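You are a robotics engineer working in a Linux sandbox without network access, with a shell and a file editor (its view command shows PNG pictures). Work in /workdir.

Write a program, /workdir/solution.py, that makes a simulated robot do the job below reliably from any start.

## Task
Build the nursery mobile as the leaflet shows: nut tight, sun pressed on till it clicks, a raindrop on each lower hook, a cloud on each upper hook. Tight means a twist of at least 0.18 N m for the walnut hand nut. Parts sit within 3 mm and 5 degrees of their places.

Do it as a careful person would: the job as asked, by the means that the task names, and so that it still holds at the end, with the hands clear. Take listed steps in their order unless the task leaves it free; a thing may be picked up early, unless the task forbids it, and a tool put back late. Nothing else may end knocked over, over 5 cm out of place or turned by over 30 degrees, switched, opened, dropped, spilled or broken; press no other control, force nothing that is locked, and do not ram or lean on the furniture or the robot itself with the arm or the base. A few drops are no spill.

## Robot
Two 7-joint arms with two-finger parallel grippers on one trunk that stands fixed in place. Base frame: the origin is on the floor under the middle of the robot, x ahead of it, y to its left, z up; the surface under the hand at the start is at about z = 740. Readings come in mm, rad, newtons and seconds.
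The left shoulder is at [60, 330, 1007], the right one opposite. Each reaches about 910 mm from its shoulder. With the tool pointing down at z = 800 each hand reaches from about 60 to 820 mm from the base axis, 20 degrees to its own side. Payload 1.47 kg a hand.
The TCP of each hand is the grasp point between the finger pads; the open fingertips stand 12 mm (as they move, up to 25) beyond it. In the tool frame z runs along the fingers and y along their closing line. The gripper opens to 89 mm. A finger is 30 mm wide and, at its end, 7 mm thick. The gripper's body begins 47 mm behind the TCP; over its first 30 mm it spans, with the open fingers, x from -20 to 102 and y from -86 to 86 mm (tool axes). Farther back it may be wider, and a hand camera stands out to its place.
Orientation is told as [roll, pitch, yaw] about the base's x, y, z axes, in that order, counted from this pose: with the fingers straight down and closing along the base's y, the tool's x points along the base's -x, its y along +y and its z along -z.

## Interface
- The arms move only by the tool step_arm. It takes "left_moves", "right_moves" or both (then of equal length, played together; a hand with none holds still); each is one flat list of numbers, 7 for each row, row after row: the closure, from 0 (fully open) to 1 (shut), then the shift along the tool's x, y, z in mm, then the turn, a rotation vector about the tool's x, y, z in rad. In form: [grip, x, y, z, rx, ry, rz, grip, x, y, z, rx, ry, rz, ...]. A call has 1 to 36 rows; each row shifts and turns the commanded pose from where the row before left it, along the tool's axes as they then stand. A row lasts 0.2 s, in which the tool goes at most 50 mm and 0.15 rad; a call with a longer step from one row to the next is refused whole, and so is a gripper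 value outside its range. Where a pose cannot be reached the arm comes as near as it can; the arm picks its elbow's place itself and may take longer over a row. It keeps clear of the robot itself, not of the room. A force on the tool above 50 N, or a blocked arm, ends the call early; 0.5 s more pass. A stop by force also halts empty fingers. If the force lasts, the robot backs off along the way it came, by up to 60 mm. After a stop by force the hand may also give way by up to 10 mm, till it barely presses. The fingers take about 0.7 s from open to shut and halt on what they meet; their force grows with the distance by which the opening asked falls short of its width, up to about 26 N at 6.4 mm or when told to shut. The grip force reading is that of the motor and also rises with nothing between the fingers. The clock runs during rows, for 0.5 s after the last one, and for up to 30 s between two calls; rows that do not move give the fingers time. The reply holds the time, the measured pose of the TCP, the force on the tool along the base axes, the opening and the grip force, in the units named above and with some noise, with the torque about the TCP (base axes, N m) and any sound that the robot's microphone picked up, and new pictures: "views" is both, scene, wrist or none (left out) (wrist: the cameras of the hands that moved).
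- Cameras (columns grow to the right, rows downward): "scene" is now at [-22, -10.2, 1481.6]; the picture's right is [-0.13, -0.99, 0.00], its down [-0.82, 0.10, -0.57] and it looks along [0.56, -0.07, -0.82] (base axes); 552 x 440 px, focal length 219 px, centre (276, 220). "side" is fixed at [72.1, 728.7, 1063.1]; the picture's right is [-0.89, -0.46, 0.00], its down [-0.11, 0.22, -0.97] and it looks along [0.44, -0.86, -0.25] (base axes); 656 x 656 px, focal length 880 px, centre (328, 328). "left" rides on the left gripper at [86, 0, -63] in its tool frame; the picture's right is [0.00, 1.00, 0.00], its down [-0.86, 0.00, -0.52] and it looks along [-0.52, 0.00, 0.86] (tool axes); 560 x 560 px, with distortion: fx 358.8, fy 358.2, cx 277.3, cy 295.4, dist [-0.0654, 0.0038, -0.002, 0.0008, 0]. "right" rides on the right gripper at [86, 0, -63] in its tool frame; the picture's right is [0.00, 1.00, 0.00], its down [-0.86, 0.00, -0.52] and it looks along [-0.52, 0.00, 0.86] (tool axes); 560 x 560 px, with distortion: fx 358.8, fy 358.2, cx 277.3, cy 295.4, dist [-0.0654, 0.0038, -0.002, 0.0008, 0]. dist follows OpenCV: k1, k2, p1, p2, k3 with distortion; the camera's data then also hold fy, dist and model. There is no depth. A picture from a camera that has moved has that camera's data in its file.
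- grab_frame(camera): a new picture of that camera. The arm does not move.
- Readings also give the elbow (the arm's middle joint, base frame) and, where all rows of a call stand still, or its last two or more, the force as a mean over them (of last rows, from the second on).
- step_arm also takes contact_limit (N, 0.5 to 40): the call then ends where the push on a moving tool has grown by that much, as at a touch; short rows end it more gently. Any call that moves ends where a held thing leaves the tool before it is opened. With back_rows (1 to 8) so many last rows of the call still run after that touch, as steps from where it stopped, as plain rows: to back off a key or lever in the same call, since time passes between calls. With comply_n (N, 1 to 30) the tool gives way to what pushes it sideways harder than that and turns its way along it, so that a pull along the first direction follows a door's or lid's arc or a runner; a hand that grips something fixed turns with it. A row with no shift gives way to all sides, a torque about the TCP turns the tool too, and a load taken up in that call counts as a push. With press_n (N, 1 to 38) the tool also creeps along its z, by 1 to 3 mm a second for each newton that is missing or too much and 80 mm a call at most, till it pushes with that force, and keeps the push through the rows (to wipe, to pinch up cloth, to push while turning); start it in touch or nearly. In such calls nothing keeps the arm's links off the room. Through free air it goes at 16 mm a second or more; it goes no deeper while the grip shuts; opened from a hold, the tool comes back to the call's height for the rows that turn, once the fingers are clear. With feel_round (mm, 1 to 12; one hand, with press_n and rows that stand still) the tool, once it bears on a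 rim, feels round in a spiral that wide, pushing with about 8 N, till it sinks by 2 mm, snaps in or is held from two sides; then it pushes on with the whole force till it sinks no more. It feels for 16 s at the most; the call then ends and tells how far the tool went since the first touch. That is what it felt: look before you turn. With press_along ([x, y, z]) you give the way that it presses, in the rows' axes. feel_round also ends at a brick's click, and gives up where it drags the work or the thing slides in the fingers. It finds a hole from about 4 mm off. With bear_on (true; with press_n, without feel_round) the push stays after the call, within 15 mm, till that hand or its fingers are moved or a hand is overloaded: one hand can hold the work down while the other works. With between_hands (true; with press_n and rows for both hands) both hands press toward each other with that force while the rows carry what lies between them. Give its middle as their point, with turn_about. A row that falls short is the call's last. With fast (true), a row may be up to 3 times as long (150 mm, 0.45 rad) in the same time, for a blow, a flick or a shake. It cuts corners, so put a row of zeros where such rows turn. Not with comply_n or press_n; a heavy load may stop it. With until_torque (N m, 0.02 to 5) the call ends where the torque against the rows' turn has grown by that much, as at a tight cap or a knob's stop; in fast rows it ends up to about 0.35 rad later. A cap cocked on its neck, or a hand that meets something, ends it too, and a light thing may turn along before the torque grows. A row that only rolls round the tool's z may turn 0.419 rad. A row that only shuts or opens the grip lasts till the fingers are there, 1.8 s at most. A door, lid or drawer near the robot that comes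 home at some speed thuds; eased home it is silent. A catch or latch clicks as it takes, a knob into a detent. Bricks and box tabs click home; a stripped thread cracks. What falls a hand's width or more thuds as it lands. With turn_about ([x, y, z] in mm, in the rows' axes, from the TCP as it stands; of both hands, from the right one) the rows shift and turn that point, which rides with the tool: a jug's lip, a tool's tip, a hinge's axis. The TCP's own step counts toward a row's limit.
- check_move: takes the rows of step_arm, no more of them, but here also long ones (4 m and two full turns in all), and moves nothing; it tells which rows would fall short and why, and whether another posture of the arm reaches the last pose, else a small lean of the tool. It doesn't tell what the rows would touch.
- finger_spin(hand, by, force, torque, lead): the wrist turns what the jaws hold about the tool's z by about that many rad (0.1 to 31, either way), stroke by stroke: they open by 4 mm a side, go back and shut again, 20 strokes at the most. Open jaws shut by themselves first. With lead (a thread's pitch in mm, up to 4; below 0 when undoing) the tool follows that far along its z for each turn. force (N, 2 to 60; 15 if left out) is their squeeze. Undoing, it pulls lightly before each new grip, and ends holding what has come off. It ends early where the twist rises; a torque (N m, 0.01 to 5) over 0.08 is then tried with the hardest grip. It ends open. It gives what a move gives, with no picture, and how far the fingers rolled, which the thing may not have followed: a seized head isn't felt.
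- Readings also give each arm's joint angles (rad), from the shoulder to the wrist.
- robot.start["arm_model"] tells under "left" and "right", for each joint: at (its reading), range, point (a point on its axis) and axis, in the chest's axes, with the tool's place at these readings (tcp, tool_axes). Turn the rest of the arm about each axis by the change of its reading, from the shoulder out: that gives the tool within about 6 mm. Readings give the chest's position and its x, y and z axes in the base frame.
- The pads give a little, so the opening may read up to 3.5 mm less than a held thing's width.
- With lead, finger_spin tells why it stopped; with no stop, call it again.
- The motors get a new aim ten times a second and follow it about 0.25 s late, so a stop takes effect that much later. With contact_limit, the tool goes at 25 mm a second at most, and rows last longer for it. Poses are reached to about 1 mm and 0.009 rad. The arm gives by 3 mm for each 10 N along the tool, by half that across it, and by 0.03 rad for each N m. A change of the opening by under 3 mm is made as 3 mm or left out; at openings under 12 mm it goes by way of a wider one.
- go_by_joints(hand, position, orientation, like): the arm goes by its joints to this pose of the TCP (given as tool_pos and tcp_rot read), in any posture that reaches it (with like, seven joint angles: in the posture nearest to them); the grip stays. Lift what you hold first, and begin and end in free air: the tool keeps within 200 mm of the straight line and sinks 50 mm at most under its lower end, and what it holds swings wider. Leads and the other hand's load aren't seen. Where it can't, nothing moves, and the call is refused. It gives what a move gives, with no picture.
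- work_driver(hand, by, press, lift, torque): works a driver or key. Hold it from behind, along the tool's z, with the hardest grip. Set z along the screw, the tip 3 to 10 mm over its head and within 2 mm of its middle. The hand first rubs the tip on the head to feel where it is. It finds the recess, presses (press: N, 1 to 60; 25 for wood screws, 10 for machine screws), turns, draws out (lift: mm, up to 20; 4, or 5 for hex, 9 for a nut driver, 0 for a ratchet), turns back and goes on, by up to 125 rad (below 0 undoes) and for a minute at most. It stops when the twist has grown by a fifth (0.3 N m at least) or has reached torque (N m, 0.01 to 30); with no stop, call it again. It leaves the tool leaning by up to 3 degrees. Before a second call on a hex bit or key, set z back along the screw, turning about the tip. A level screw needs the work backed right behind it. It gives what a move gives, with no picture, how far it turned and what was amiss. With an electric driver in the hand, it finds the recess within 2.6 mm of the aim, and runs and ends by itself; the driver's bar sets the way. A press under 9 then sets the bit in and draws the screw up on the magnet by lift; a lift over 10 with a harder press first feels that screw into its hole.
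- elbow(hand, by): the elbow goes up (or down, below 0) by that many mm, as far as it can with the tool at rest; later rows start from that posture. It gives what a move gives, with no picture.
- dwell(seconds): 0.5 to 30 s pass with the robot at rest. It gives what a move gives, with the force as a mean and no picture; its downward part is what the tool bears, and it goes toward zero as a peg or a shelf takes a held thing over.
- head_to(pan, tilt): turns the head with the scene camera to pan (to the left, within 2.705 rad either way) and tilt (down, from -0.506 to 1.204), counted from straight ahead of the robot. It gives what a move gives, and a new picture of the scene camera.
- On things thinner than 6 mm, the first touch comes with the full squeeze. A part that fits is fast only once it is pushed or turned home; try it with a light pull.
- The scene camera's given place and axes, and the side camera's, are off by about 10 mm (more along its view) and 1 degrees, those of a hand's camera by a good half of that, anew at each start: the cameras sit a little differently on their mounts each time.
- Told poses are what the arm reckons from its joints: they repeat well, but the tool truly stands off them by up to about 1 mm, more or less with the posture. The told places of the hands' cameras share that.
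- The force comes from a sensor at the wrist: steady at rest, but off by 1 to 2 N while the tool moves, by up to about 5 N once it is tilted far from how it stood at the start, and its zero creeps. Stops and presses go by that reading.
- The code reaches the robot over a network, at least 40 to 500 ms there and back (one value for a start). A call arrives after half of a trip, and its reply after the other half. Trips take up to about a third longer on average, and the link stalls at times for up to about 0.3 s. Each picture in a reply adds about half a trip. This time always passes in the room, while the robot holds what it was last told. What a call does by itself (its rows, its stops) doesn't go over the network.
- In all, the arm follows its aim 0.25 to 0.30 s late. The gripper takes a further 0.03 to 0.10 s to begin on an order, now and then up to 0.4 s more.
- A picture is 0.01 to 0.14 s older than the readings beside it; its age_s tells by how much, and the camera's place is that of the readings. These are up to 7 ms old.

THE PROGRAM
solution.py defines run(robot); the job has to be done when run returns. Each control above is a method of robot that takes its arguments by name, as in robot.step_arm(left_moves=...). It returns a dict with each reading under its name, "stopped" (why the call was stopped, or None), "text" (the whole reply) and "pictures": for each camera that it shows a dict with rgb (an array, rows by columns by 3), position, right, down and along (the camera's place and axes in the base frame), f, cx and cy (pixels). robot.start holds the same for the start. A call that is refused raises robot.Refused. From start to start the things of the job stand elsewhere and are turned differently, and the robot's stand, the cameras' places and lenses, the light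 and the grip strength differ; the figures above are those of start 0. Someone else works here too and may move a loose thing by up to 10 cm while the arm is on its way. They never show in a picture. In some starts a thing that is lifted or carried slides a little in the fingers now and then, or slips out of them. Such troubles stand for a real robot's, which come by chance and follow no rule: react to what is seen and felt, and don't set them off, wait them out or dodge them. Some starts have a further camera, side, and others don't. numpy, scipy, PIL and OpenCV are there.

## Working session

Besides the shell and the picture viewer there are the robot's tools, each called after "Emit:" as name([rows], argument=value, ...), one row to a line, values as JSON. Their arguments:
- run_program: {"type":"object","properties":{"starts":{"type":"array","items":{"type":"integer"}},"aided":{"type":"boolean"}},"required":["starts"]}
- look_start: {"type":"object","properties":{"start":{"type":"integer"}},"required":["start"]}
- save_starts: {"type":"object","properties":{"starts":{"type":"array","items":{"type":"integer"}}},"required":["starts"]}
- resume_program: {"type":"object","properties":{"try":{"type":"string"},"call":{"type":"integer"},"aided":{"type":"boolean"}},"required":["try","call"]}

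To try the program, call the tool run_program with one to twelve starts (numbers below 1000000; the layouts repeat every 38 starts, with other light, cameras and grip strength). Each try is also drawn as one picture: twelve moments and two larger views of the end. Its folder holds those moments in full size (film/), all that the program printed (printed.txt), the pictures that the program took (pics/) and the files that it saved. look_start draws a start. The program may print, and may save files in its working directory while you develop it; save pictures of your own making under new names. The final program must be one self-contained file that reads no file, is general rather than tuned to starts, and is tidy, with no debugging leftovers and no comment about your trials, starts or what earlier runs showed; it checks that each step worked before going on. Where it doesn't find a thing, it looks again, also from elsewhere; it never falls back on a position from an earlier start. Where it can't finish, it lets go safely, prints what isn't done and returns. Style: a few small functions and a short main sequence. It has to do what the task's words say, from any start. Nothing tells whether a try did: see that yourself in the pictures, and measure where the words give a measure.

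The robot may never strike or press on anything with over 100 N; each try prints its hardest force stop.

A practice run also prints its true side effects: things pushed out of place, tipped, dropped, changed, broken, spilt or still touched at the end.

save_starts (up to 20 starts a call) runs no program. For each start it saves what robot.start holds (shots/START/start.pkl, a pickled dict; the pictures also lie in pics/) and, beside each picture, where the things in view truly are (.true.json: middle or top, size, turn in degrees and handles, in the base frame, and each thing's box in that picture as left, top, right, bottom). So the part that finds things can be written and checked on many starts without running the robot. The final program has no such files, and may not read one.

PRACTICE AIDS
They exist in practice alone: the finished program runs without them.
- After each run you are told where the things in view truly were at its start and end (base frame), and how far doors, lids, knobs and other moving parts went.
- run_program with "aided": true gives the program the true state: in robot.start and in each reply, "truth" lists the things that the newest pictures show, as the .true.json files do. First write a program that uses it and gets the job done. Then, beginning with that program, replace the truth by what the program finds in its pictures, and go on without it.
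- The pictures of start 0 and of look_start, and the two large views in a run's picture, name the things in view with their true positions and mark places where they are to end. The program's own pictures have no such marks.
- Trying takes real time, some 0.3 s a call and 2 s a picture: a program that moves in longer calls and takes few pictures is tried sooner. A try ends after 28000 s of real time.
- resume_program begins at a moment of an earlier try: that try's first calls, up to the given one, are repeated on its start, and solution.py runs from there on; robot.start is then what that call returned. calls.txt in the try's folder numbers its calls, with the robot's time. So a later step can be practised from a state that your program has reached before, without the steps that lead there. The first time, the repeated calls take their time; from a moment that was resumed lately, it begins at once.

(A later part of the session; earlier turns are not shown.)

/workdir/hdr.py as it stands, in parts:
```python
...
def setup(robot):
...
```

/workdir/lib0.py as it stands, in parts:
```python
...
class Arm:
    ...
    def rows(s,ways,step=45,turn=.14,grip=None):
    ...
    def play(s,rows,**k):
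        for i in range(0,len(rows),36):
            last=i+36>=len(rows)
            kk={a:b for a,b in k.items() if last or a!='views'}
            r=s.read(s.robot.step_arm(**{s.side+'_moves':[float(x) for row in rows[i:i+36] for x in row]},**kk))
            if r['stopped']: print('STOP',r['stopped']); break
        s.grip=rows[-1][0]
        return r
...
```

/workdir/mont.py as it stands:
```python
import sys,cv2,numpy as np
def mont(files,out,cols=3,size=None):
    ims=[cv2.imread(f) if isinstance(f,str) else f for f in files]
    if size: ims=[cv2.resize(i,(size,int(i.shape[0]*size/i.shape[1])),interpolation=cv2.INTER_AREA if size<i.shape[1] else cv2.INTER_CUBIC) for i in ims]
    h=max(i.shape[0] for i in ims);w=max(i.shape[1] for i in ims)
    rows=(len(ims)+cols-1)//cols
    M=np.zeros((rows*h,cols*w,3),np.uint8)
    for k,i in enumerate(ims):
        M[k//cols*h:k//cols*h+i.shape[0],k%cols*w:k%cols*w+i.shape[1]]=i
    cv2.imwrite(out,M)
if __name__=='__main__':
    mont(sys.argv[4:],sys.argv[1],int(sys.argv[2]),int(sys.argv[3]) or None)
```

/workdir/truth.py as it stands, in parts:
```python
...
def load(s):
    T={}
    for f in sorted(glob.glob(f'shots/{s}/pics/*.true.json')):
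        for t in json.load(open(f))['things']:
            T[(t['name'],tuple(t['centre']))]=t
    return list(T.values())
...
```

Emit:
resume_program(try="011_start0", call=130)

```text
start 0: the program ran to its end; ended at 415 s after 33 calls; force stops 0; side effects: none; picture: runs/012_start0/film.png
truly, at the start (base frame, mm): mobile post middle [578.0, 99.0, 852.0], turned -91.0 degrees; teal felt ring middle [566.0, 240.0, 752.0], turned -91.0 degrees; large hook cross middle [385.0, 184.0, 756.0], turned -91.0 degrees; white spacer sleeve middle [340.0, 24.0, 769.0], turned 79.0 degrees; small hook cross middle [530.0, -210.0, 756.0], turned -91.0 degrees; red spacer ring middle [282.0, 45.0, 752.0], turned -136.0 degrees; blue felt raindrop middle [348.0, -89.0, 779.0], turned 128.0 degrees; white felt cloud middle [356.0, -166.0, 774.0], turned -91.0 degrees; blue felt raindrop middle [468.0, -357.0, 750.0], turned 177.0 degrees; white felt cloud middle [380.0, -257.0, 774.0], turned -91.0 degrees; blue felt raindrop middle [445.0, -245.0, 779.0], turned -19.0 degrees; white felt cloud middle [329.0, -21.0, 774.0], turned -9.0 degrees; blue felt raindrop middle [341.0, -345.0, 772.0], turned 81.0 degrees; white felt cloud middle [478.0, -104.0, 774.0], turned 171.0 degrees; walnut hand nut middle [405.0, -108.0, 754.0], turned 173.0 degrees; yellow felt sun middle [587.0, -121.0, 762.0], turned -91.0 degrees
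truly, at the end (base frame, mm): mobile post middle [462.0, -10.0, 854.0], turned -94.0 degrees; teal felt ring middle [462.0, -9.0, 776.0], turned -91.0 degrees; large hook cross middle [462.0, -10.0, 858.0], turned -94.0 degrees; white spacer sleeve middle [462.0, -9.0, 885.0], turned 74.0 degrees; small hook cross middle [462.0, -9.0, 915.0], turned -95.0 degrees; red spacer ring middle [461.0, -10.0, 926.0], turned -140.0 degrees; blue felt raindrop middle [350.0, -90.0, 779.0], turned 128.0 degrees; white felt cloud middle [358.0, -167.0, 774.0], turned -91.0 degrees; blue felt raindrop middle [468.0, -357.0, 750.0], turned 177.0 degrees; white felt cloud middle [382.0, -258.0, 774.0], turned -91.0 degrees; blue felt raindrop middle [447.0, -246.0, 779.0], turned -19.0 degrees; white felt cloud middle [331.0, -22.0, 774.0], turned -9.0 degrees; blue felt raindrop middle [341.0, -345.0, 772.0], turned 81.0 degrees; white felt cloud middle [480.0, -105.0, 774.0], turned 171.0 degrees; walnut hand nut middle [462.0, -10.0, 938.0], turned 149.0 degrees; yellow felt sun middle [589.0, -122.0, 762.0], turned -91.0 degrees
): the force on the tool changed by as much as was asked; the commanded pose now lies on the row's line, as far along as th"]
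bear 231.8 p [415.5  35.6 799.4] rot [0.005, -0.668, -0.787] F [-7.2  6.5 25.2] M [0.11 0.21 0.  ] gap 0.0 20.0 []
jgo [ 460.   -8. 1050.] [-0.1  0.4  0.4] [ 0.68  0.12 -0.    1.66 -0.    1.36  0.14] [-0.12  0.    0.13 -0.01 -0.02  0.    0.01] 235.6 None
pre 240.6 p [460.8  -8.3 964.6] rot [-0.001, 0.0, -2.597] F [-0.1 -0.5  0. ] M [ 0.08 -0.02  0.02] gap 42.7 0.1 []
spin 303.3 p [459.9  -8.4 961.6] rot [0.012, 0.002, 1.065] F [-0.2 -0.8  0. ] M [ 0.13 -0.04  0.02] gap 44.8 0.1 ['fingers rolled: 18.326', 'strokes: 7']
holder 303.3 p [416.6  34.8 799.3] rot [0.007, -0.674, -0.789] F [-4.   3.9 24.7] M [ 0.05  0.13 -0.02] gap 0.0 19.7 ['fingers rolled: 18.326', 'strokes: 7']
spin 365.6 p [460.8  -9.5 959.8] rot [0.018, 0.004, 1.058] F [-0.3 -0.8  0. ] M [ 0.14 -0.05  0.02] gap 44.4 0.0 ['fingers rolled: 15.708', 'strokes: 6']
holder 365.6 p [417.1  34.1 799.4] rot [0.007, -0.677, -0.789] F [-2.4  2.9 24. ] M [ 0.01  0.13 -0.06] gap 0.0 19.7 ['fingers rolled: 15.708', 'strokes: 6']
spin 399.6 p [461.3 -11.1 959.1] rot [-0.011, 0.007, -1.867] F [ 0.1 -0.7  0.3] M [0.11 0.01 0.02] gap 44.4 0.1 ['fingers rolled: 3.718', 'strokes: 4', 'stopped: the twist at the wrist rose to the torque asked for']
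holder 399.6 p [417.4  33.9 799.4] rot [0.009, -0.679, -0.789] F [-2.6  2.3 26.1] M [ 0.05  0.14 -0.02] gap 0.0 19.7 ['fingers rolled: 3.718', 'strokes: 4', 'stopped: the twist at the wrist rose to the torque asked for']
shut 401.4 p [460.4 -11.1 959.5] rot [-0.009, 0.009, -1.867] F [ 0.3 -0.9  2.2] M [ 0.13 -0.01  0.01] gap 29.7 26.1 []
fine 402.7 p [460.5 -11.4 959.4] rot [-0.011, 0.007, -1.915] F [ 1.3 -1.5  2.6] M [ 0.05 -0.21  0.05] gap 29.7 25.9 []
fine 403.9 p [460.7 -11.1 959.4] rot [-0.014, 0.005, -1.96] F [ 0.7 -1.1  2.5] M [ 0.09 -0.07  0.31] gap 29.7 26.0 []
fine 405.1 p [460.5 -11.  959.2] rot [-0.012, 0.007, -2.011] F [ 0.8 -0.9  2. ] M [ 0.14 -0.07  0.27] gap 29.7 25.8 []
fine 406.4 p [460.4 -11.1 959.2] rot [-0.012, 0.005, -2.059] F [ 0.2 -0.8  0.1] M [0.13 0.01 0.25] gap 30.1 25.9 []
fine 407.6 p [460.4 -11.3 959.2] rot [-0.014, 0.003, -2.114] F [ 1.  -1.4  0.1] M [ 0.1  -0.13  0.21] gap 30.1 26.4 []
fine 408.9 p [460.5 -11.  959.2] rot [-0.011, 0.005, -2.162] F [ 0.6 -0.9 -0.1] M [ 0.12 -0.07  0.17] gap 30.1 25.5 []
open 411.0 p [460.7 -10.7 958.7] rot [-0.01, 0.005, -2.171] F [ 0.2 -0.6  0.2] M [0.1  0.01 0.03] gap 44.1 0.1 []
```

```bash
cd /workdir; cut -c1-420 runs/012_start0/printed.txt; tail -2 runs/012_start0/calls.txt
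```

```text
jgo [ 400  150 1050] [ 0.5  0.3 -0.2] [ 0.49 -0.32 -0.    2.13  0.    1.33 -2.65] [ 0.01 -0.   -0.01  0.   -0.   -0.   -0.  ] 218.2 None
jgo [360.  92. 902.] [0.3 0.3 0. ] [ 0.83 -0.44  0.01  2.96  0.81 -0.04  2.38] [-0.    0.    0.02 -0.01  0.08  0.   -0.07] 225.9 None
STOP stopped in row 5 (left hand): the force on the tool changed by as much as was asked; the commanded pose now lies on the row's line, as far along as the tool got
touch 230.0 p [415.6  35.7 799.6] rot [-0.002, -0.661, -0.78] F [ 0.7 -0.1 -0.3] M [-0.02  0.06 -0.03] gap 0.0 19.7 ["stopped in row 5 (left hand): the force on the tool changed by as much as was asked; the commanded pose now lies on the row's line, as far along as th"]
bear 231.8 p [415.5  35.6 799.4] rot [0.005, -0.668, -0.787] F [-7.2  6.5 25.2] M [0.11 0.21 0.  ] gap 0.0 20.0 []
jgo [ 460.   -8. 1050.] [-0.1  0.4  0.4] [ 0.68  0.12 -0.    1.66 -0.    1.36  0.14] [-0.12  0.    0.13 -0.01 -0.02  0.    0.01] 235.6 None
pre 240.6 p [460.8  -8.3 964.6] rot [-0.001, 0.0, -2.597] F [-0.1 -0.5  0. ] M [ 0.08 -0.02  0.02] gap 42.7 0.1 []
spin 303.3 p [459.9  -8.4 961.6] rot [0.012, 0.002, 1.065] F [-0.2 -0.8  0. ] M [ 0.13 -0.04  0.02] gap 44.8 0.1 ['fingers rolled: 18.326', 'strokes: 7']
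holder 303.3 p [416.6  34.8 799.3] rot [0.007, -0.674, -0.789] F [-4.   3.9 24.7] M [ 0.05  0.13 -0.02] gap 0.0 19.7 ['fingers rolled: 18.326', 'strokes: 7']
spin 365.6 p [460.8  -9.5 959.8] rot [0.018, 0.004, 1.058] F [-0.3 -0.8  0. ] M [ 0.14 -0.05  0.02] gap 44.4 0.0 ['fingers rolled: 15.708', 'strokes: 6']
holder 365.6 p [417.1  34.1 799.4] rot [0.007, -0.677, -0.789] F [-2.4  2.9 24. ] M [ 0.01  0.13 -0.06] gap 0.0 19.7 ['fingers rolled: 15.708', 'strokes: 6']
spin 399.6 p [461.3 -11.1 959.1] rot [-0.011, 0.007, -1.867] F [ 0.1 -0.7  0.3] M [0.11 0.01 0.02] gap 44.4 0.1 ['fingers rolled: 3.718', 'strokes: 4', 'stopped: the twist at the wrist rose to the torque asked for']
holder 399.6 p [417.4  33.9 799.4] rot [0.009, -0.679, -0.789] F [-2.6  2.3 26.1] M [ 0.05  0.14 -0.02] gap 0.0 19.7 ['fingers rolled: 3.718', 'strokes: 4', 'stopped: the twist at the wrist rose to the torque asked for']
shut 401.4 p [460.4 -11.1 959.5] rot [-0.009, 0.009, -1.867] F [ 0.3 -0.9  2.2] M [ 0.13 -0.01  0.01] gap 29.7 26.1 []
fine 402.7 p [460.5 -11.4 959.4] rot [-0.011, 0.007, -1.915] F [ 1.3 -1.5  2.6] M [ 0.05 -0.21  0.05] gap 29.7 25.9 []
fine 403.9 p [460.7 -11.1 959.4] rot [-0.014, 0.005, -1.96] F [ 0.7 -1.1  2.5] M [ 0.09 -0.07  0.31] gap 29.7 26.0 []
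fine 405.1 p [460.5 -11.  959.2] rot [-0.012, 0.007, -2.011] F [ 0.8 -0.9  2. ] M [ 0.14 -0.07  0.27] gap 29.7 25.8 []
fine 406.4 p [460.4 -11.1 959.2] rot [-0.012, 0.005, -2.059] F [ 0.2 -0.8  0.1] M [0.13 0.01 0.25] gap 30.1 25.9 []
fine 407.6 p [460.4 -11.3 959.2] rot [-0.014, 0.003, -2.114] F [ 1.  -1.4  0.1] M [ 0.1  -0.13  0.21] gap 30.1 26.4 []
fine 408.9 p [460.5 -11.  959.2] rot [-0.011, 0.005, -2.162] F [ 0.6 -0.9 -0.1] M [ 0.12 -0.07  0.17] gap 30.1 25.5 []
open 411.0 p [460.7 -10.7 958.7] rot [-0.01, 0.005, -2.171] F [ 0.2 -0.6  0.2] M [0.1  0.01 0.03] gap 44.1 0.1 []
162 415.1 s step_arm
163 415.1 s grab_frame
```

```bash
cd /workdir
cat > solution.py <<'E'
import os,sys,pickle
def run(robot):
    sys.path.insert(0,'/workdir')
    from hdr import setup,rot,np,Rot
    L,R,say,snap,side,G=setup(robot)
    bx,by,ya=462,-9.7,np.radians(-4)
    L.grip=1; R.grip=G(44); L.jgo([350,330,1100],rot([0,0,0]),0)
    Rv=rot([0,0,-2.6]); R.jgo([589,-122,1030],Rv,0); R.set(G(60)); R.go([589,-122,850],Rv); snap(R,'sun high'); R.go([589,-122,776],Rv,step=4,contact_limit=3); snap(R,'sun pre')
    R.set(1); snap(R,'sun shut'); off=R.p[2]-747
    R.go([589,-122,1030]); R.go([bx,by,1030],Rv); R.go([bx,by,963+off],Rv); snap(R,'sun above')
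    R.go([bx,by,944+off],step=2,contact_limit=3); say(R,'touch'); print('bottom',R.p[2]-off); side()
    for n in (8,14,20):
        R.set(1,5,press_n=n); say(R,'press'); print('bottom',R.p[2]-off)
        if 'click' in R.r['text']: break
    side(); R.set(G(60)); snap(R,'open'); R.go([bx,by,1050]); side()
    def hang(xy,z,psi,az,rV,zV,wait):
        Rv=rot([0,-.3,psi]); e=np.array([0,0,14.]); t=np.array([*xy,z])-Rv@e
        R.jgo(t+[0,0,220],Rv,0); R.set(G(36)); R.go(t+[0,0,50],Rv); snap(R,'eye high'); R.go(t,Rv,step=4,contact_limit=3); snap(R,'eye pre')
        R.set(1); snap(R,'eye shut'); R.go(t+[0,0,200]); snap(R,'eye up')
        if wait: robot.dwell(seconds=20); snap(R,'eye later')
        u=np.array([np.cos(az),np.sin(az),0]); Rv=rot([0,-.3,az+np.pi]); P=lambda r,z:np.array([bx,by,zV+z])+(rV+r)*u-Rv@e
        R.jgo(P(40,150),Rv,0); R.go(P(30,13),Rv); R.go(P(27,13),Rv); snap(R,'at hook'); side()
        R.play(R.rows([(P(15,12),Rv),(P(11,6),Rv),(P(0,-3),Rv)],step=3),contact_limit=2); snap(R,'on hook'); side()
        R.set(G(34)); snap(R,'let go'); side(); R.go(R.p-R.R@[0,0,60]); R.go(R.p+[0,0,100]); side()
    hang((447,-246),800,np.radians(71+8),ya-np.pi/2,80,852,True)
    hang((358,-167),791,np.radians(-1+20),ya-np.pi*.75,58,910,False)
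E
```

```text
(no output)
```

Emit:
resume_program(try="012_start0", call=163)

```text
start 0: the program ran to its end; ended at 535 s after 73 calls; force stops 0; side effects: none; picture: runs/013_start0/film.png
truly, at the start (base frame, mm): mobile post middle [578.0, 99.0, 852.0], turned -91.0 degrees; teal felt ring middle [566.0, 240.0, 752.0], turned -91.0 degrees; large hook cross middle [385.0, 184.0, 756.0], turned -91.0 degrees; white spacer sleeve middle [340.0, 24.0, 769.0], turned 79.0 degrees; small hook cross middle [530.0, -210.0, 756.0], turned -91.0 degrees; red spacer ring middle [282.0, 45.0, 752.0], turned -136.0 degrees; blue felt raindrop middle [348.0, -89.0, 779.0], turned 128.0 degrees; white felt cloud middle [356.0, -166.0, 774.0], turned -91.0 degrees; blue felt raindrop middle [468.0, -357.0, 750.0], turned 177.0 degrees; white felt cloud middle [380.0, -257.0, 774.0], turned -91.0 degrees; blue felt raindrop middle [445.0, -245.0, 779.0], turned -19.0 degrees; white felt cloud middle [329.0, -21.0, 774.0], turned -9.0 degrees; blue felt raindrop middle [341.0, -345.0, 772.0], turned 81.0 degrees; white felt cloud middle [478.0, -104.0, 774.0], turned 171.0 degrees; walnut hand nut middle [405.0, -108.0, 754.0], turned 173.0 degrees; yellow felt sun middle [587.0, -121.0, 762.0], turned -91.0 degrees
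truly, at the end (base frame, mm): mobile post middle [459.0, 12.0, 854.0], turned -97.0 degrees; teal felt ring middle [459.0, 12.0, 776.0], turned -97.0 degrees; large hook cross middle [459.0, 12.0, 858.0], turned -98.0 degrees; white spacer sleeve middle [459.0, 12.0, 885.0], turned 71.0 degrees; small hook cross middle [459.0, 12.0, 915.0], turned -98.0 degrees; red spacer ring middle [458.0, 12.0, 926.0], turned -143.0 degrees; blue felt raindrop middle [350.0, -90.0, 779.0], turned 128.0 degrees; white felt cloud middle [378.0, -77.0, 755.0], turned -5.0 degrees; blue felt raindrop middle [468.0, -357.0, 750.0], turned 177.0 degrees; white felt cloud middle [382.0, -258.0, 774.0], turned -91.0 degrees; blue felt raindrop middle [404.0, -132.0, 755.0], turned -73.0 degrees; white felt cloud middle [331.0, -22.0, 774.0], turned -9.0 degrees; blue felt raindrop middle [341.0, -345.0, 772.0], turned 81.0 degrees; white felt cloud middle [480.0, -105.0, 774.0], turned 171.0 degrees; walnut hand nut middle [459.0, 12.0, 938.0], turned 146.0 degrees; yellow felt sun middle [579.0, 13.0, 763.0], turned 51.0 degrees
02, -0.3, 1.381] F [ 0.  -0.9  0. ] M [0.15 0.   0.03] gap 36.0 0.0 []
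eye pre 461.0 p [ 446.3 -249.2  813.9] rot [-0.002, -0.3, 1.381] F [ 0. -1.  0.] M [0.15 0.   0.04] gap 36.0 0.1 []
eye shut 463.3 p [ 446.3 -249.2  813.8] rot [-0.002, -0.3, 1.381] F [ 0.2 -0.8  0.1] M [0.12 0.03 0.04] gap 12.2 26.1 []
eye up 466.1 p [ 446.4 -250.1 1013.6] rot [-0.002, -0.3, 1.381] F [ 0.2 -0.9  0. ] M [0.14 0.02 0.03] gap 12.2 25.8 []
eye later 487.9 p [ 446.4 -250.1 1013.6] rot [-0.002, -0.3, 1.381] F [ 0.  -0.8 -0.2] M [ 0.13 -0.01  0.03] gap 11.9 26.2 []
jgo [ 453. -134. 1015.] [-0.7  0.6 -0.2] [ 0.34 -0.22 -0.    2.19  0.31  1.08  1.84] [-0.02  0.    0.03 -0.    0.    0.    0.  ] 489.2 None
at hook 492.5 p [ 455.6 -120.6  879.3] rot [-0.002, -0.295, 1.501] F [ 0.1 -4.6  4.8] M [0.14 0.   0.02] gap 2.4 22.6 []
STOP stopped in row 4 (right hand): the force on the tool changed by as much as was asked; the commanded pose now lies on the row's line, as far along as the tool got
on hook 495.2 p [ 454.6 -116.1  878.9] rot [0.001, -0.299, 1.503] F [ 0.3 -0.7  0.1] M [0.1  0.04 0.04] gap 2.1 22.3 []
let go 497.7 p [ 454.6 -116.2  878.8] rot [0.001, -0.299, 1.503] F [ 0.1 -0.8  0.1] M [0.13 0.02 0.03] gap 33.9 0.1 []
jgo [ 354. -168. 1024.] [-0.3 -0.3  0.1] [ 0.54 -0.74 -0.    2.59 -0.07  1.   -2.9 ] [ 0.03  0.   -0.02 -0.   -0.02  0.01  0.02] 506.6 None
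eye high 510.6 p [ 353.6 -167.5  853.8] rot [0.0, -0.304, 0.337] F [ 0.2 -1.   0.1] M [0.16 0.03 0.06] gap 36.8 0.0 []
eye pre 515.0 p [ 354.8 -168.2  805.5] rot [0.005, -0.295, 0.326] F [ 0.1 -1.   0. ] M [0.16 0.01 0.07] gap 36.8 0.0 []
eye shut 517.3 p [ 354.8 -168.3  805.4] rot [0.005, -0.295, 0.326] F [ 0.3 -0.8  0. ] M [0.14 0.04 0.06] gap 11.5 26.1 []
eye up 520.1 p [ 353.2 -168.5 1004.1] rot [0.005, -0.295, 0.326] F [ 0.2 -0.8  0. ] M [0.13 0.03 0.05] gap 11.5 25.7 []
jgo [ 385.  -77. 1073.] [0.1 0.5 0.2] [ 0.96 -0.48 -0.25  2.27 -0.14  1.04 -3.03] [ 0.05 -0.01 -0.04 -0.   -0.03  0.   -0.02] 521.5 None
at hook 525.0 p [394.7 -68.6 936.2] rot [-0.002, -0.299, 0.723] F [-0.1 -0.8  0.4] M [0.13 0.   0.05] gap 11.5 25.6 []
STOP stopped in row 13 (right hand): the force on the tool changed by as much as was asked; the commanded pose now lies on the row's line, as far along as the tool got
on hook 529.7 p [414.3 -50.7 920.9] rot [-0.002, -0.298, 0.712] F [ 0.2 -1.3  0. ] M [0.12 0.03 0.05] gap 11.5 26.1 []
let go 532.1 p [414.3 -50.8 920.9] rot [-0.001, -0.298, 0.714] F [-0.1 -1.7  0.2] M [0.15 0.   0.06] gap 33.9 0.1 []
```

```bash
cd /workdir; cut -c1-260 runs/013_start0/printed.txt; tail -2 runs/013_start0/calls.txt;  python - <<'E'
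import glob,cv2,pickle
from mont import mont
L=pickle.load(open('runs/013_start0/log.pkl','rb')); ims=[]
for l in L:
    im=cv2.resize(l['pic']['rgb'][120:560,60:500,::-1],(330,330),interpolation=cv2.INTER_AREA); cv2.putText(im,l['tag'],(5,20),0,.7,(0,0,255),2); ims.append(im)
F=sorted(glob.glob('runs/013_start0/pics/*_side.png'))[-11:]
ims+=[cv2.resize(cv2.imread(f)[180:400,230:450],(330,330),interpolation=cv2.INTER_CUBIC) for f in F]
mont(ims,'v/a.png',6)
E
```

```text
jgo [ 350  330 1100] [-0.7  0.4  0.2] [-0.2  -0.64  0.13  2.21  0.08  1.56  3.03] [-0.02 -0.01  0.01  0.    0.01  0.    0.  ] 418.6 None
jgo [ 589 -122 1030] [-0.3  1.4 -0.2] [ 0.37  0.32 -0.    1.45 -0.    1.37 -0.17] [-0.    0.    0.01 -0.   -0.   -0.    0.  ] 420.7 None
sun high 425.1 p [ 589.7 -122.   850.3] rot [0.0, 0.0, -2.601] F [-0.1 -0.9 -0.1] M [ 0.14 -0.03  0.02] gap 59.8 0.1 []
STOP stopped in row 19 (right hand): the force on the tool changed by as much as was asked; the commanded pose now lies on the row's line, as far along as the tool got
sun pre 430.7 p [ 589.8 -121.9  782.2] rot [0.0, 0.0, -2.601] F [ 0.  -0.8  0.1] M [0.13 0.01 0.02] gap 59.8 0.0 []
sun shut 433.4 p [ 590.  -121.9  782.7] rot [0.0, 0.002, -2.601] F [ 0.1 -0.9  0.1] M [0.14 0.02 0.02] gap 23.1 22.8 []
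sun above 439.0 p [462.4  -9.2 999.4] rot [-0.002, -0.004, -2.597] F [ 0.  -0.9  0. ] M [0.16 0.01 0.02] gap 23.1 22.8 []
STOP stopped in row 6 (right hand): the force on the tool changed by as much as was asked; the commanded pose now lies on the row's line, as far along as the tool got
touch 440.8 p [462.6  -8.6 993.5] rot [-0.002, -0.004, -2.597] F [ 0.  -1.   0.7] M [ 0.16 -0.02  0.02] gap 23.1 22.9 ["stopped in row 6 (right hand): the force on the tool changed by as much as was asked; the commanded pose now lies on the row's line, as far 
bottom 957.8
press 442.8 p [462.5  -8.6 993.4] rot [-0.002, 0.002, -2.597] F [ 0.1 -1.1  7.2] M [0.13 0.03 0.03] gap 23.1 23.2 []
bottom 957.6999999999999
press 444.5 p [464.1  -7.3 993.6] rot [-0.004, 0.009, -2.597] F [-0.4 -1.4 13.8] M [0.12 0.06 0.02] gap 23.1 22.5 []
bottom 957.9
press 446.1 p [464.9  -6.9 993.5] rot [-0.004, 0.016, -2.597] F [-0.8 -1.3 20.3] M [0.12 0.04 0.02] gap 23.4 22.3 []
bottom 957.8
open 448.9 p [464.8  -6.9 993.8] rot [-0.004, 0.016, -2.597] F [ 0.2 -0.8  0. ] M [0.14 0.03 0.02] gap 59.8 0.1 []
jgo [ 446. -250. 1033.] [-0.7 -0.4  0.1] [ 0.05 -0.36 -0.    2.25  0.31  1.2   1.7 ] [ 0.01 -0.   -0.01  0.   -0.    0.    0.  ] 452.8 None
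eye high 456.5 p [ 445.9 -250.4  863.8] rot [-0.002, -0.3, 1.381] F [ 0.  -0.9  0. ] M [0.15 0.   0.03] gap 36.0 0.0 []
eye pre 461.0 p [ 446.3 -249.2  813.9] rot [-0.002, -0.3, 1.381] F [ 0. -1.  0.] M [0.15 0.   0.04] gap 36.0 0.1 []
eye shut 463.3 p [ 446.3 -249.2  813.8] rot [-0.002, -0.3, 1.381] F [ 0.2 -0.8  0.1] M [0.12 0.03 0.04] gap 12.2 26.1 []
eye up 466.1 p [ 446.4 -250.1 1013.6] rot [-0.002, -0.3, 1.381] F [ 0.2 -0.9  0. ] M [0.14 0.02 0.03] gap 12.2 25.8 []
eye later 487.9 p [ 446.4 -250.1 1013.6] rot [-0.002, -0.3, 1.381] F [ 0.  -0.8 -0.2] M [ 0.13 -0.01  0.03] gap 11.9 26.2 []
jgo [ 453. -134. 1015.] [-0.7  0.6 -0.2] [ 0.34 -0.22 -0.    2.19  0.31  1.08  1.84] [-0.02  0.    0.03 -0.    0.    0.    0.  ] 489.2 None
at hook 492.5 p [ 455.6 -120.6  879.3] rot [-0.002, -0.295, 1.501] F [ 0.1 -4.6  4.8] M [0.14 0.   0.02] gap 2.4 22.6 []
STOP stopped in row 4 (right hand): the force on the tool changed by as much as was asked; the commanded pose now lies on the row's line, as far along as the tool got
on hook 495.2 p [ 454.6 -116.1  878.9] rot [0.001, -0.299, 1.503] F [ 0.3 -0.7  0.1] M [0.1  0.04 0.04] gap 2.1 22.3 []
let go 497.7 p [ 454.6 -116.2  878.8] rot [0.001, -0.299, 1.503] F [ 0.1 -0.8  0.1] M [0.13 0.02 0.03] gap 33.9 0.1 []
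jgo [ 354. -168. 1024.] [-0.3 -0.3  0.1] [ 0.54 -0.74 -0.    2.59 -0.07  1.   -2.9 ] [ 0.03  0.   -0.02 -0.   -0.02  0.01  0.02] 506.6 None
eye high 510.6 p [ 353.6 -167.5  853.8] rot [0.0, -0.304, 0.337] F [ 0.2 -1.   0.1] M [0.16 0.03 0.06] gap 36.8 0.0 []
eye pre 515.0 p [ 354.8 -168.2  805.5] rot [0.005, -0.295, 0.326] F [ 0.1 -1.   0. ] M [0.16 0.01 0.07] gap 36.8 0.0 []
eye shut 517.3 p [ 354.8 -168.3  805.4] rot [0.005, -0.295, 0.326] F [ 0.3 -0.8  0. ] M [0.14 0.04 0.06] gap 11.5 26.1 []
eye up 520.1 p [ 353.2 -168.5 1004.1] rot [0.005, -0.295, 0.326] F [ 0.2 -0.8  0. ] M [0.13 0.03 0.05] gap 11.5 25.7 []
jgo [ 385.  -77. 1073.] [0.1 0.5 0.2] [ 0.96 -0.48 -0.25  2.27 -0.14  1.04 -3.03] [ 0.05 -0.01 -0.04 -0.   -0.03  0.   -0.02] 521.5 None
at hook 525.0 p [394.7 -68.6 936.2] rot [-0.002, -0.299, 0.723] F [-0.1 -0.8  0.4] M [0.13 0.   0.05] gap 11.5 25.6 []
STOP stopped in row 13 (right hand): the force on the tool changed by as much as was asked; the commanded pose now lies on the row's line, as far along as the tool got
on hook 529.7 p [414.3 -50.7 920.9] rot [-0.002, -0.298, 0.712] F [ 0.2 -1.3  0. ] M [0.12 0.03 0.05] gap 11.5 26.1 []
let go 532.1 p [414.3 -50.8 920.9] rot [-0.001, -0.298, 0.714] F [-0.1 -1.7  0.2] M [0.15 0.   0.06] gap 33.9 0.1 []
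235 534.6 s step_arm
236 534.7 s grab_frame
```

View /workdir/v/a.png

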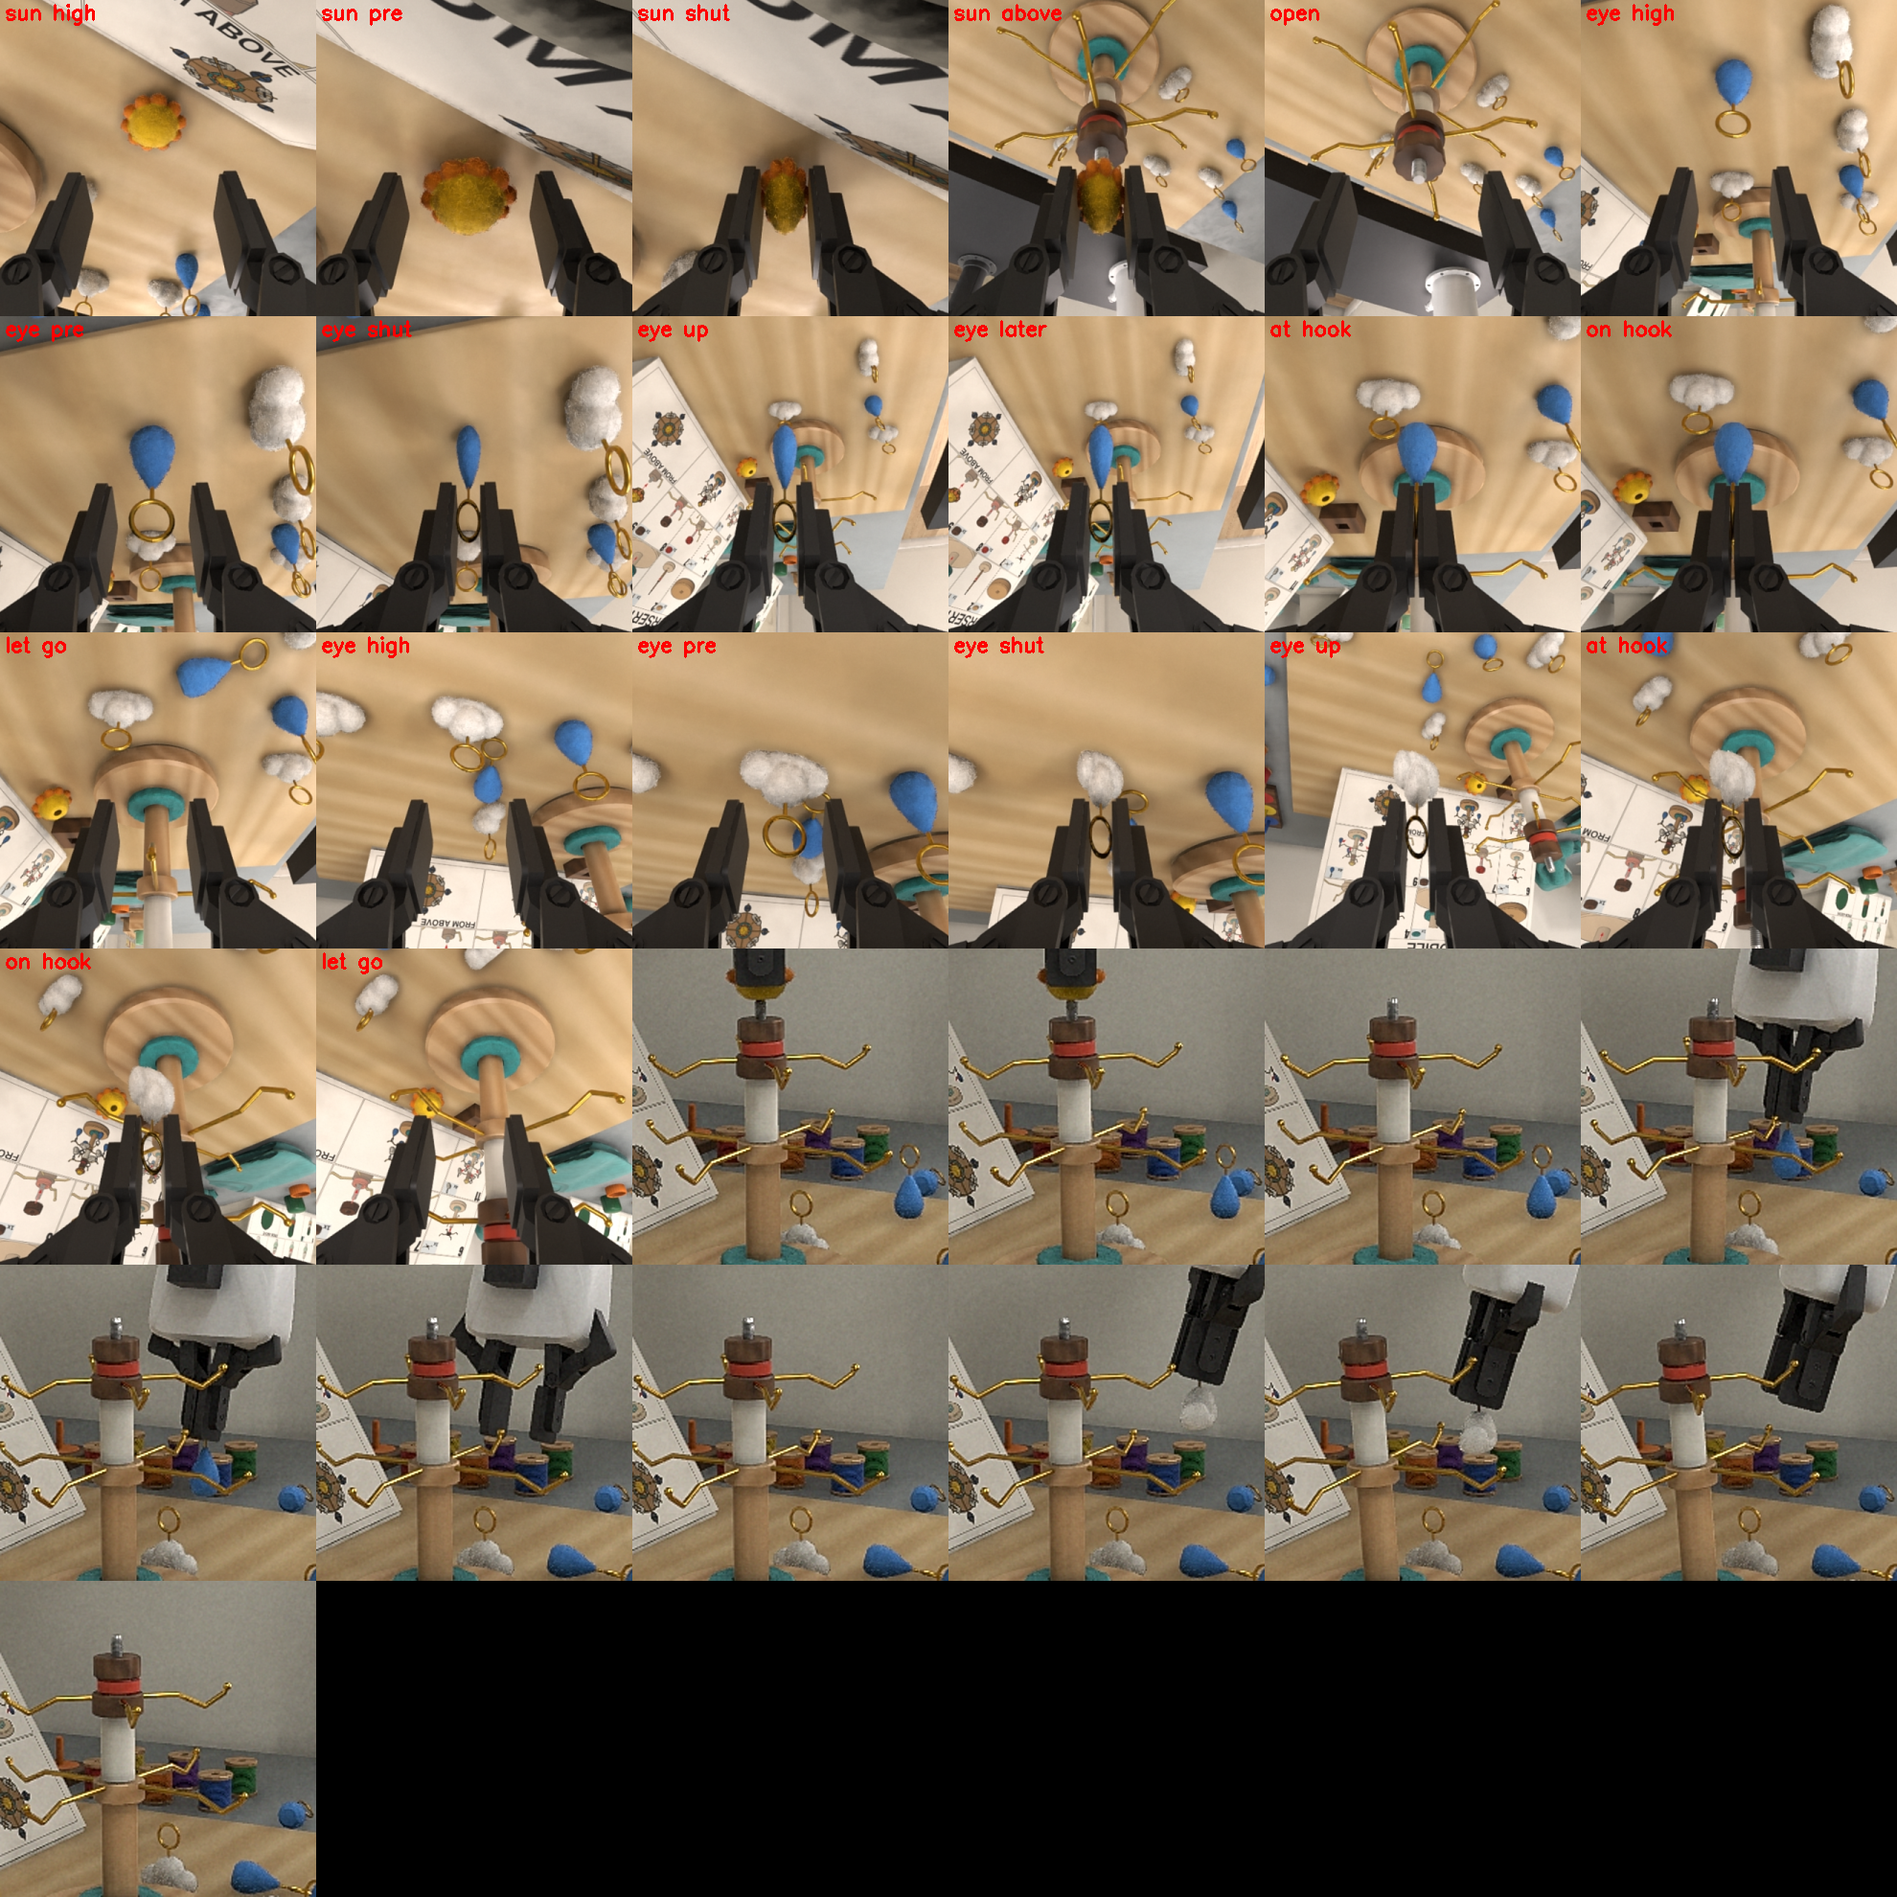

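```bash
cd /workdir
cat > solution.py <<'E'
import os,sys,pickle
def run(robot):
    sys.path.insert(0,'/workdir')
    from hdr import setup,rot,np,Rot
    L,R,say,snap,side,G=setup(robot)
    bx,by,ya=462,-9.7,np.radians(-4)
    L.grip=1; R.grip=G(44); L.jgo([350,330,1100],rot([0,0,0]),0)
    Rv=rot([0,0,1.3]); R.jgo([589,-122,1030],Rv,0); R.set(G(60)); R.go([589,-122,850],Rv); snap(R,'sun high'); R.go([589,-122,777],Rv,step=4,contact_limit=3); snap(R,'sun pre')
    R.set(G(39)); snap(R,'sun shut'); off=R.p[2]-747
    R.go([589,-122,1030]); R.go([bx,by,1030],Rv); R.go([bx,by,963+off],Rv); snap(R,'sun above')
    R.go([bx,by,944+off],step=2,contact_limit=2); say(R,'touch'); print('bottom',R.p[2]-off); side()
    R.set(G(60)); snap(R,'open'); R.go([bx,by,1030],Rv); R.set(1); side()
    R.go([bx,by,995],step=2,contact_limit=2); say(R,'touch top'); print('top',R.p[2]-24)
    for n in (5,8,12,16,20,25,30):
        R.set(1,5,press_n=n); say(R,'press'); print('top',R.p[2]-24)
        if 'click' in R.r['text']: break
    print(R.r['text'][-300:])
    side(); R.go([bx,by,1050]); side()
    def hang(xy,z,psi,az,rV,zV,wait):
        Rv=rot([0,-.3,psi]); e=np.array([0,0,14.]); t=np.array([*xy,z])-Rv@e
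        R.jgo(t+[0,0,220],Rv,0); R.set(G(36)); R.go(t+[0,0,50],Rv); R.go(t,Rv,step=4,contact_limit=3); snap(R,'eye pre')
        R.set(G(17.5)); snap(R,'eye shut'); R.go(t+[0,0,200]); snap(R,'eye up')
        if wait: robot.dwell(seconds=20); snap(R,'eye later')
        u=np.array([np.cos(az),np.sin(az),0]); Rv=rot([0,-.3,az+np.pi]); P=lambda r,z:np.array([bx,by,zV+z])+(rV+r)*u-Rv@e
        R.jgo(P(60,150),Rv,0); R.go(P(50,13),Rv); R.go(P(42,13),Rv); snap(R,'at hook'); side()
        R.play(R.rows([(P(15,12),Rv),(P(11,6),Rv),(P(0,-3),Rv)],step=3),contact_limit=2); snap(R,'on hook'); side()
        R.set(G(34)); snap(R,'let go'); side(); R.go(R.p-R.R@[0,0,60]); R.go(R.p+[0,0,100]); side()
    hang((447,-246),800,np.radians(71+8),ya-np.pi/2,80,852,True)
    hang((358,-167),791,np.radians(-1+8),ya-np.pi*.75,58,910,False)
E
```

```text
(no output)
```

Emit:
resume_program(try="012_start0", call=163)

```text
start 0: the program ran to its end; ended at 548 s after 79 calls; force stops 0; side effects: none; picture: runs/014_start0/film.png
truly, at the start (base frame, mm): mobile post middle [578.0, 99.0, 852.0], turned -91.0 degrees; teal felt ring middle [566.0, 240.0, 752.0], turned -91.0 degrees; large hook cross middle [385.0, 184.0, 756.0], turned -91.0 degrees; white spacer sleeve middle [340.0, 24.0, 769.0], turned 79.0 degrees; small hook cross middle [530.0, -210.0, 756.0], turned -91.0 degrees; red spacer ring middle [282.0, 45.0, 752.0], turned -136.0 degrees; blue felt raindrop middle [348.0, -89.0, 779.0], turned 128.0 degrees; white felt cloud middle [356.0, -166.0, 774.0], turned -91.0 degrees; blue felt raindrop middle [468.0, -357.0, 750.0], turned 177.0 degrees; white felt cloud middle [380.0, -257.0, 774.0], turned -91.0 degrees; blue felt raindrop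 middle [445.0, -245.0, 779.0], turned -19.0 degrees; white felt cloud middle [329.0, -21.0, 774.0], turned -9.0 degrees; blue felt raindrop middle [341.0, -345.0, 772.0], turned 81.0 degrees; white felt cloud middle [478.0, -104.0, 774.0], turned 171.0 degrees; walnut hand nut middle [405.0, -108.0, 754.0], turned 173.0 degrees; yellow felt sun middle [587.0, -121.0, 762.0], turned -91.0 degrees
truly, at the end (base frame, mm): mobile post middle [462.0, -10.0, 854.0], turned -93.0 degrees; teal felt ring middle [462.0, -9.0, 776.0], turned -91.0 degrees; large hook cross middle [462.0, -10.0, 858.0], turned -94.0 degrees; white spacer sleeve middle [462.0, -9.0, 885.0], turned 75.0 degrees; small hook cross middle [462.0, -9.0, 915.0], turned -94.0 degrees; red spacer ring middle [461.0, -10.0, 926.0], turned -139.0 degrees; blue felt raindrop middle [350.0, -90.0, 779.0], turned 128.0 degrees; white felt cloud middle [418.0, -47.0, 887.0], turned -57.0 degrees; blue felt raindrop middle [468.0, -357.0, 750.0], turned 177.0 degrees; white felt cloud middle [382.0, -258.0, 774.0], turned -91.0 degrees; blue felt raindrop middle [457.0, -89.0, 825.0], turned -11.0 degrees; white felt cloud middle [331.0, -22.0, 774.0], turned -9.0 degrees; blue felt raindrop middle [341.0, -345.0, 772.0], turned 81.0 degrees; white felt cloud middle [480.0, -105.0, 774.0], turned 171.0 degrees; walnut hand nut middle [462.0, -10.0, 938.0], turned 150.0 degrees; yellow felt sun middle [544.0, -66.0, 764.0], turned -135.0 degrees
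rot [-0.014, -0.024, 1.302] F [-1.8 -2.3 29.8] M [0.13 0.11 0.09] gap 0.0 20.0 []
top 958.6
t_elbow: [132.9, -276.2, 1290.9]
right joints allow a turn about the tool's z of: [0.524, -5.585]
chest position: [-0.6, 0.1, 1007.0]
chest axes: [[1.0, 0.0, 0.0005], [0.0, 1.0, 0.0], [-0.0005, 0.0, 1.0]]
head pan, tilt: [-0.127, 0.97]
hardest press of base, trunk or arm so far: 47 N
stops so far: 2
jgo [ 446. -250. 1033.] [0.3 0.2 0. ] [ 0.05 -0.36 -0.    2.25  0.31  1.2   1.7 ] [-0.01  0.    0.01 -0.    0.    0.   -0.  ] 465.6 None
eye pre 472.5 p [ 447.  -249.8  813. ] rot [0.002, -0.3, 1.379] F [ 0.2 -0.7  0. ] M [0.12 0.03 0.04] gap 36.0 0.1 []
eye shut 474.9 p [ 447.1 -250.   813.1] rot [0.004, -0.307, 1.377] F [ 0.  -0.7  0.1] M [ 0.1  -0.01  0.03] gap 17.5 1.8 []
eye up 477.6 p [ 445.9 -249.3 1013.2] rot [0.004, -0.307, 1.377] F [ 0.1 -0.7  0.1] M [0.1  0.01 0.02] gap 17.5 1.6 []
eye later 499.3 p [ 446.  -249.3 1013.2] rot [0.004, -0.307, 1.377] F [-0.1 -0.7  0. ] M [ 0.1  -0.01  0.01] gap 17.5 2.0 []
jgo [ 452. -153. 1015.] [ 0.2  1.2 -0.1] [ 0.29 -0.25 -0.    2.21  0.32  1.1   1.8 ] [-0.    0.01  0.01 -0.01 -0.    0.    0.  ] 500.5 None
at hook 503.9 p [ 453.  -135.5  878.4] rot [-0.001, -0.297, 1.494] F [ 0.1 -1.   0.1] M [0.16 0.   0.02] gap 17.5 1.7 []
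on hook 510.1 p [455.7 -94.  862.1] rot [-0.002, -0.297, 1.502] F [ 0.3 -0.9  0.1] M [0.14 0.03 0.05] gap 17.5 2.3 []
let go 512.4 p [455.7 -94.  862.1] rot [-0.002, -0.297, 1.502] F [ 0.2 -0.6  0.2] M [0.1  0.02 0.04] gap 33.9 0.1 []
jgo [ 354. -168. 1024.] [ 0.1  0.  -0.2] [ 0.58 -0.72 -0.    2.58 -0.15  1.02 -2.62] [ 0.02  0.   -0.02 -0.   -0.02  0.    0.02] 521.3 None
eye pre 527.8 p [ 354.3 -168.8  804.3] rot [0.002, -0.299, 0.122] F [ 0.2 -0.7  0.5] M [0.12 0.04 0.06] gap 37.1 0.1 []
eye shut 530.0 p [ 354.2 -168.8  804.4] rot [0.002, -0.299, 0.122] F [ 0.  -1.1  1.2] M [0.17 0.   0.06] gap 17.8 1.4 []
eye up 532.8 p [ 353.4 -167.6 1004.2] rot [0.003, -0.302, 0.122] F [ 0.2 -0.8  0.3] M [0.13 0.04 0.06] gap 17.8 1.2 []
jgo [ 370.  -90. 1073.] [-0.1  0.4 -0.2] [ 0.96 -0.56 -0.24  2.32 -0.15  1.06 -3.03] [ 0.03 -0.   -0.02 -0.   -0.02  0.   -0.02] 534.3 None
at hook 537.6 p [383.3 -77.9 936.6] rot [0.0, -0.299, 0.716] F [ 0.2 -1.   0.3] M [0.16 0.04 0.06] gap 17.8 1.4 []
on hook 543.1 p [414.8 -50.8 920.3] rot [0.005, -0.305, 0.714] F [ 0.1 -0.9  0.3] M [0.14 0.02 0.05] gap 17.8 1.2 []
let go 545.4 p [414.8 -50.7 920.3] rot [0.005, -0.305, 0.714] F [ 0.2 -0.9  0.3] M [0.15 0.03 0.07] gap 33.6 0.1 []
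```

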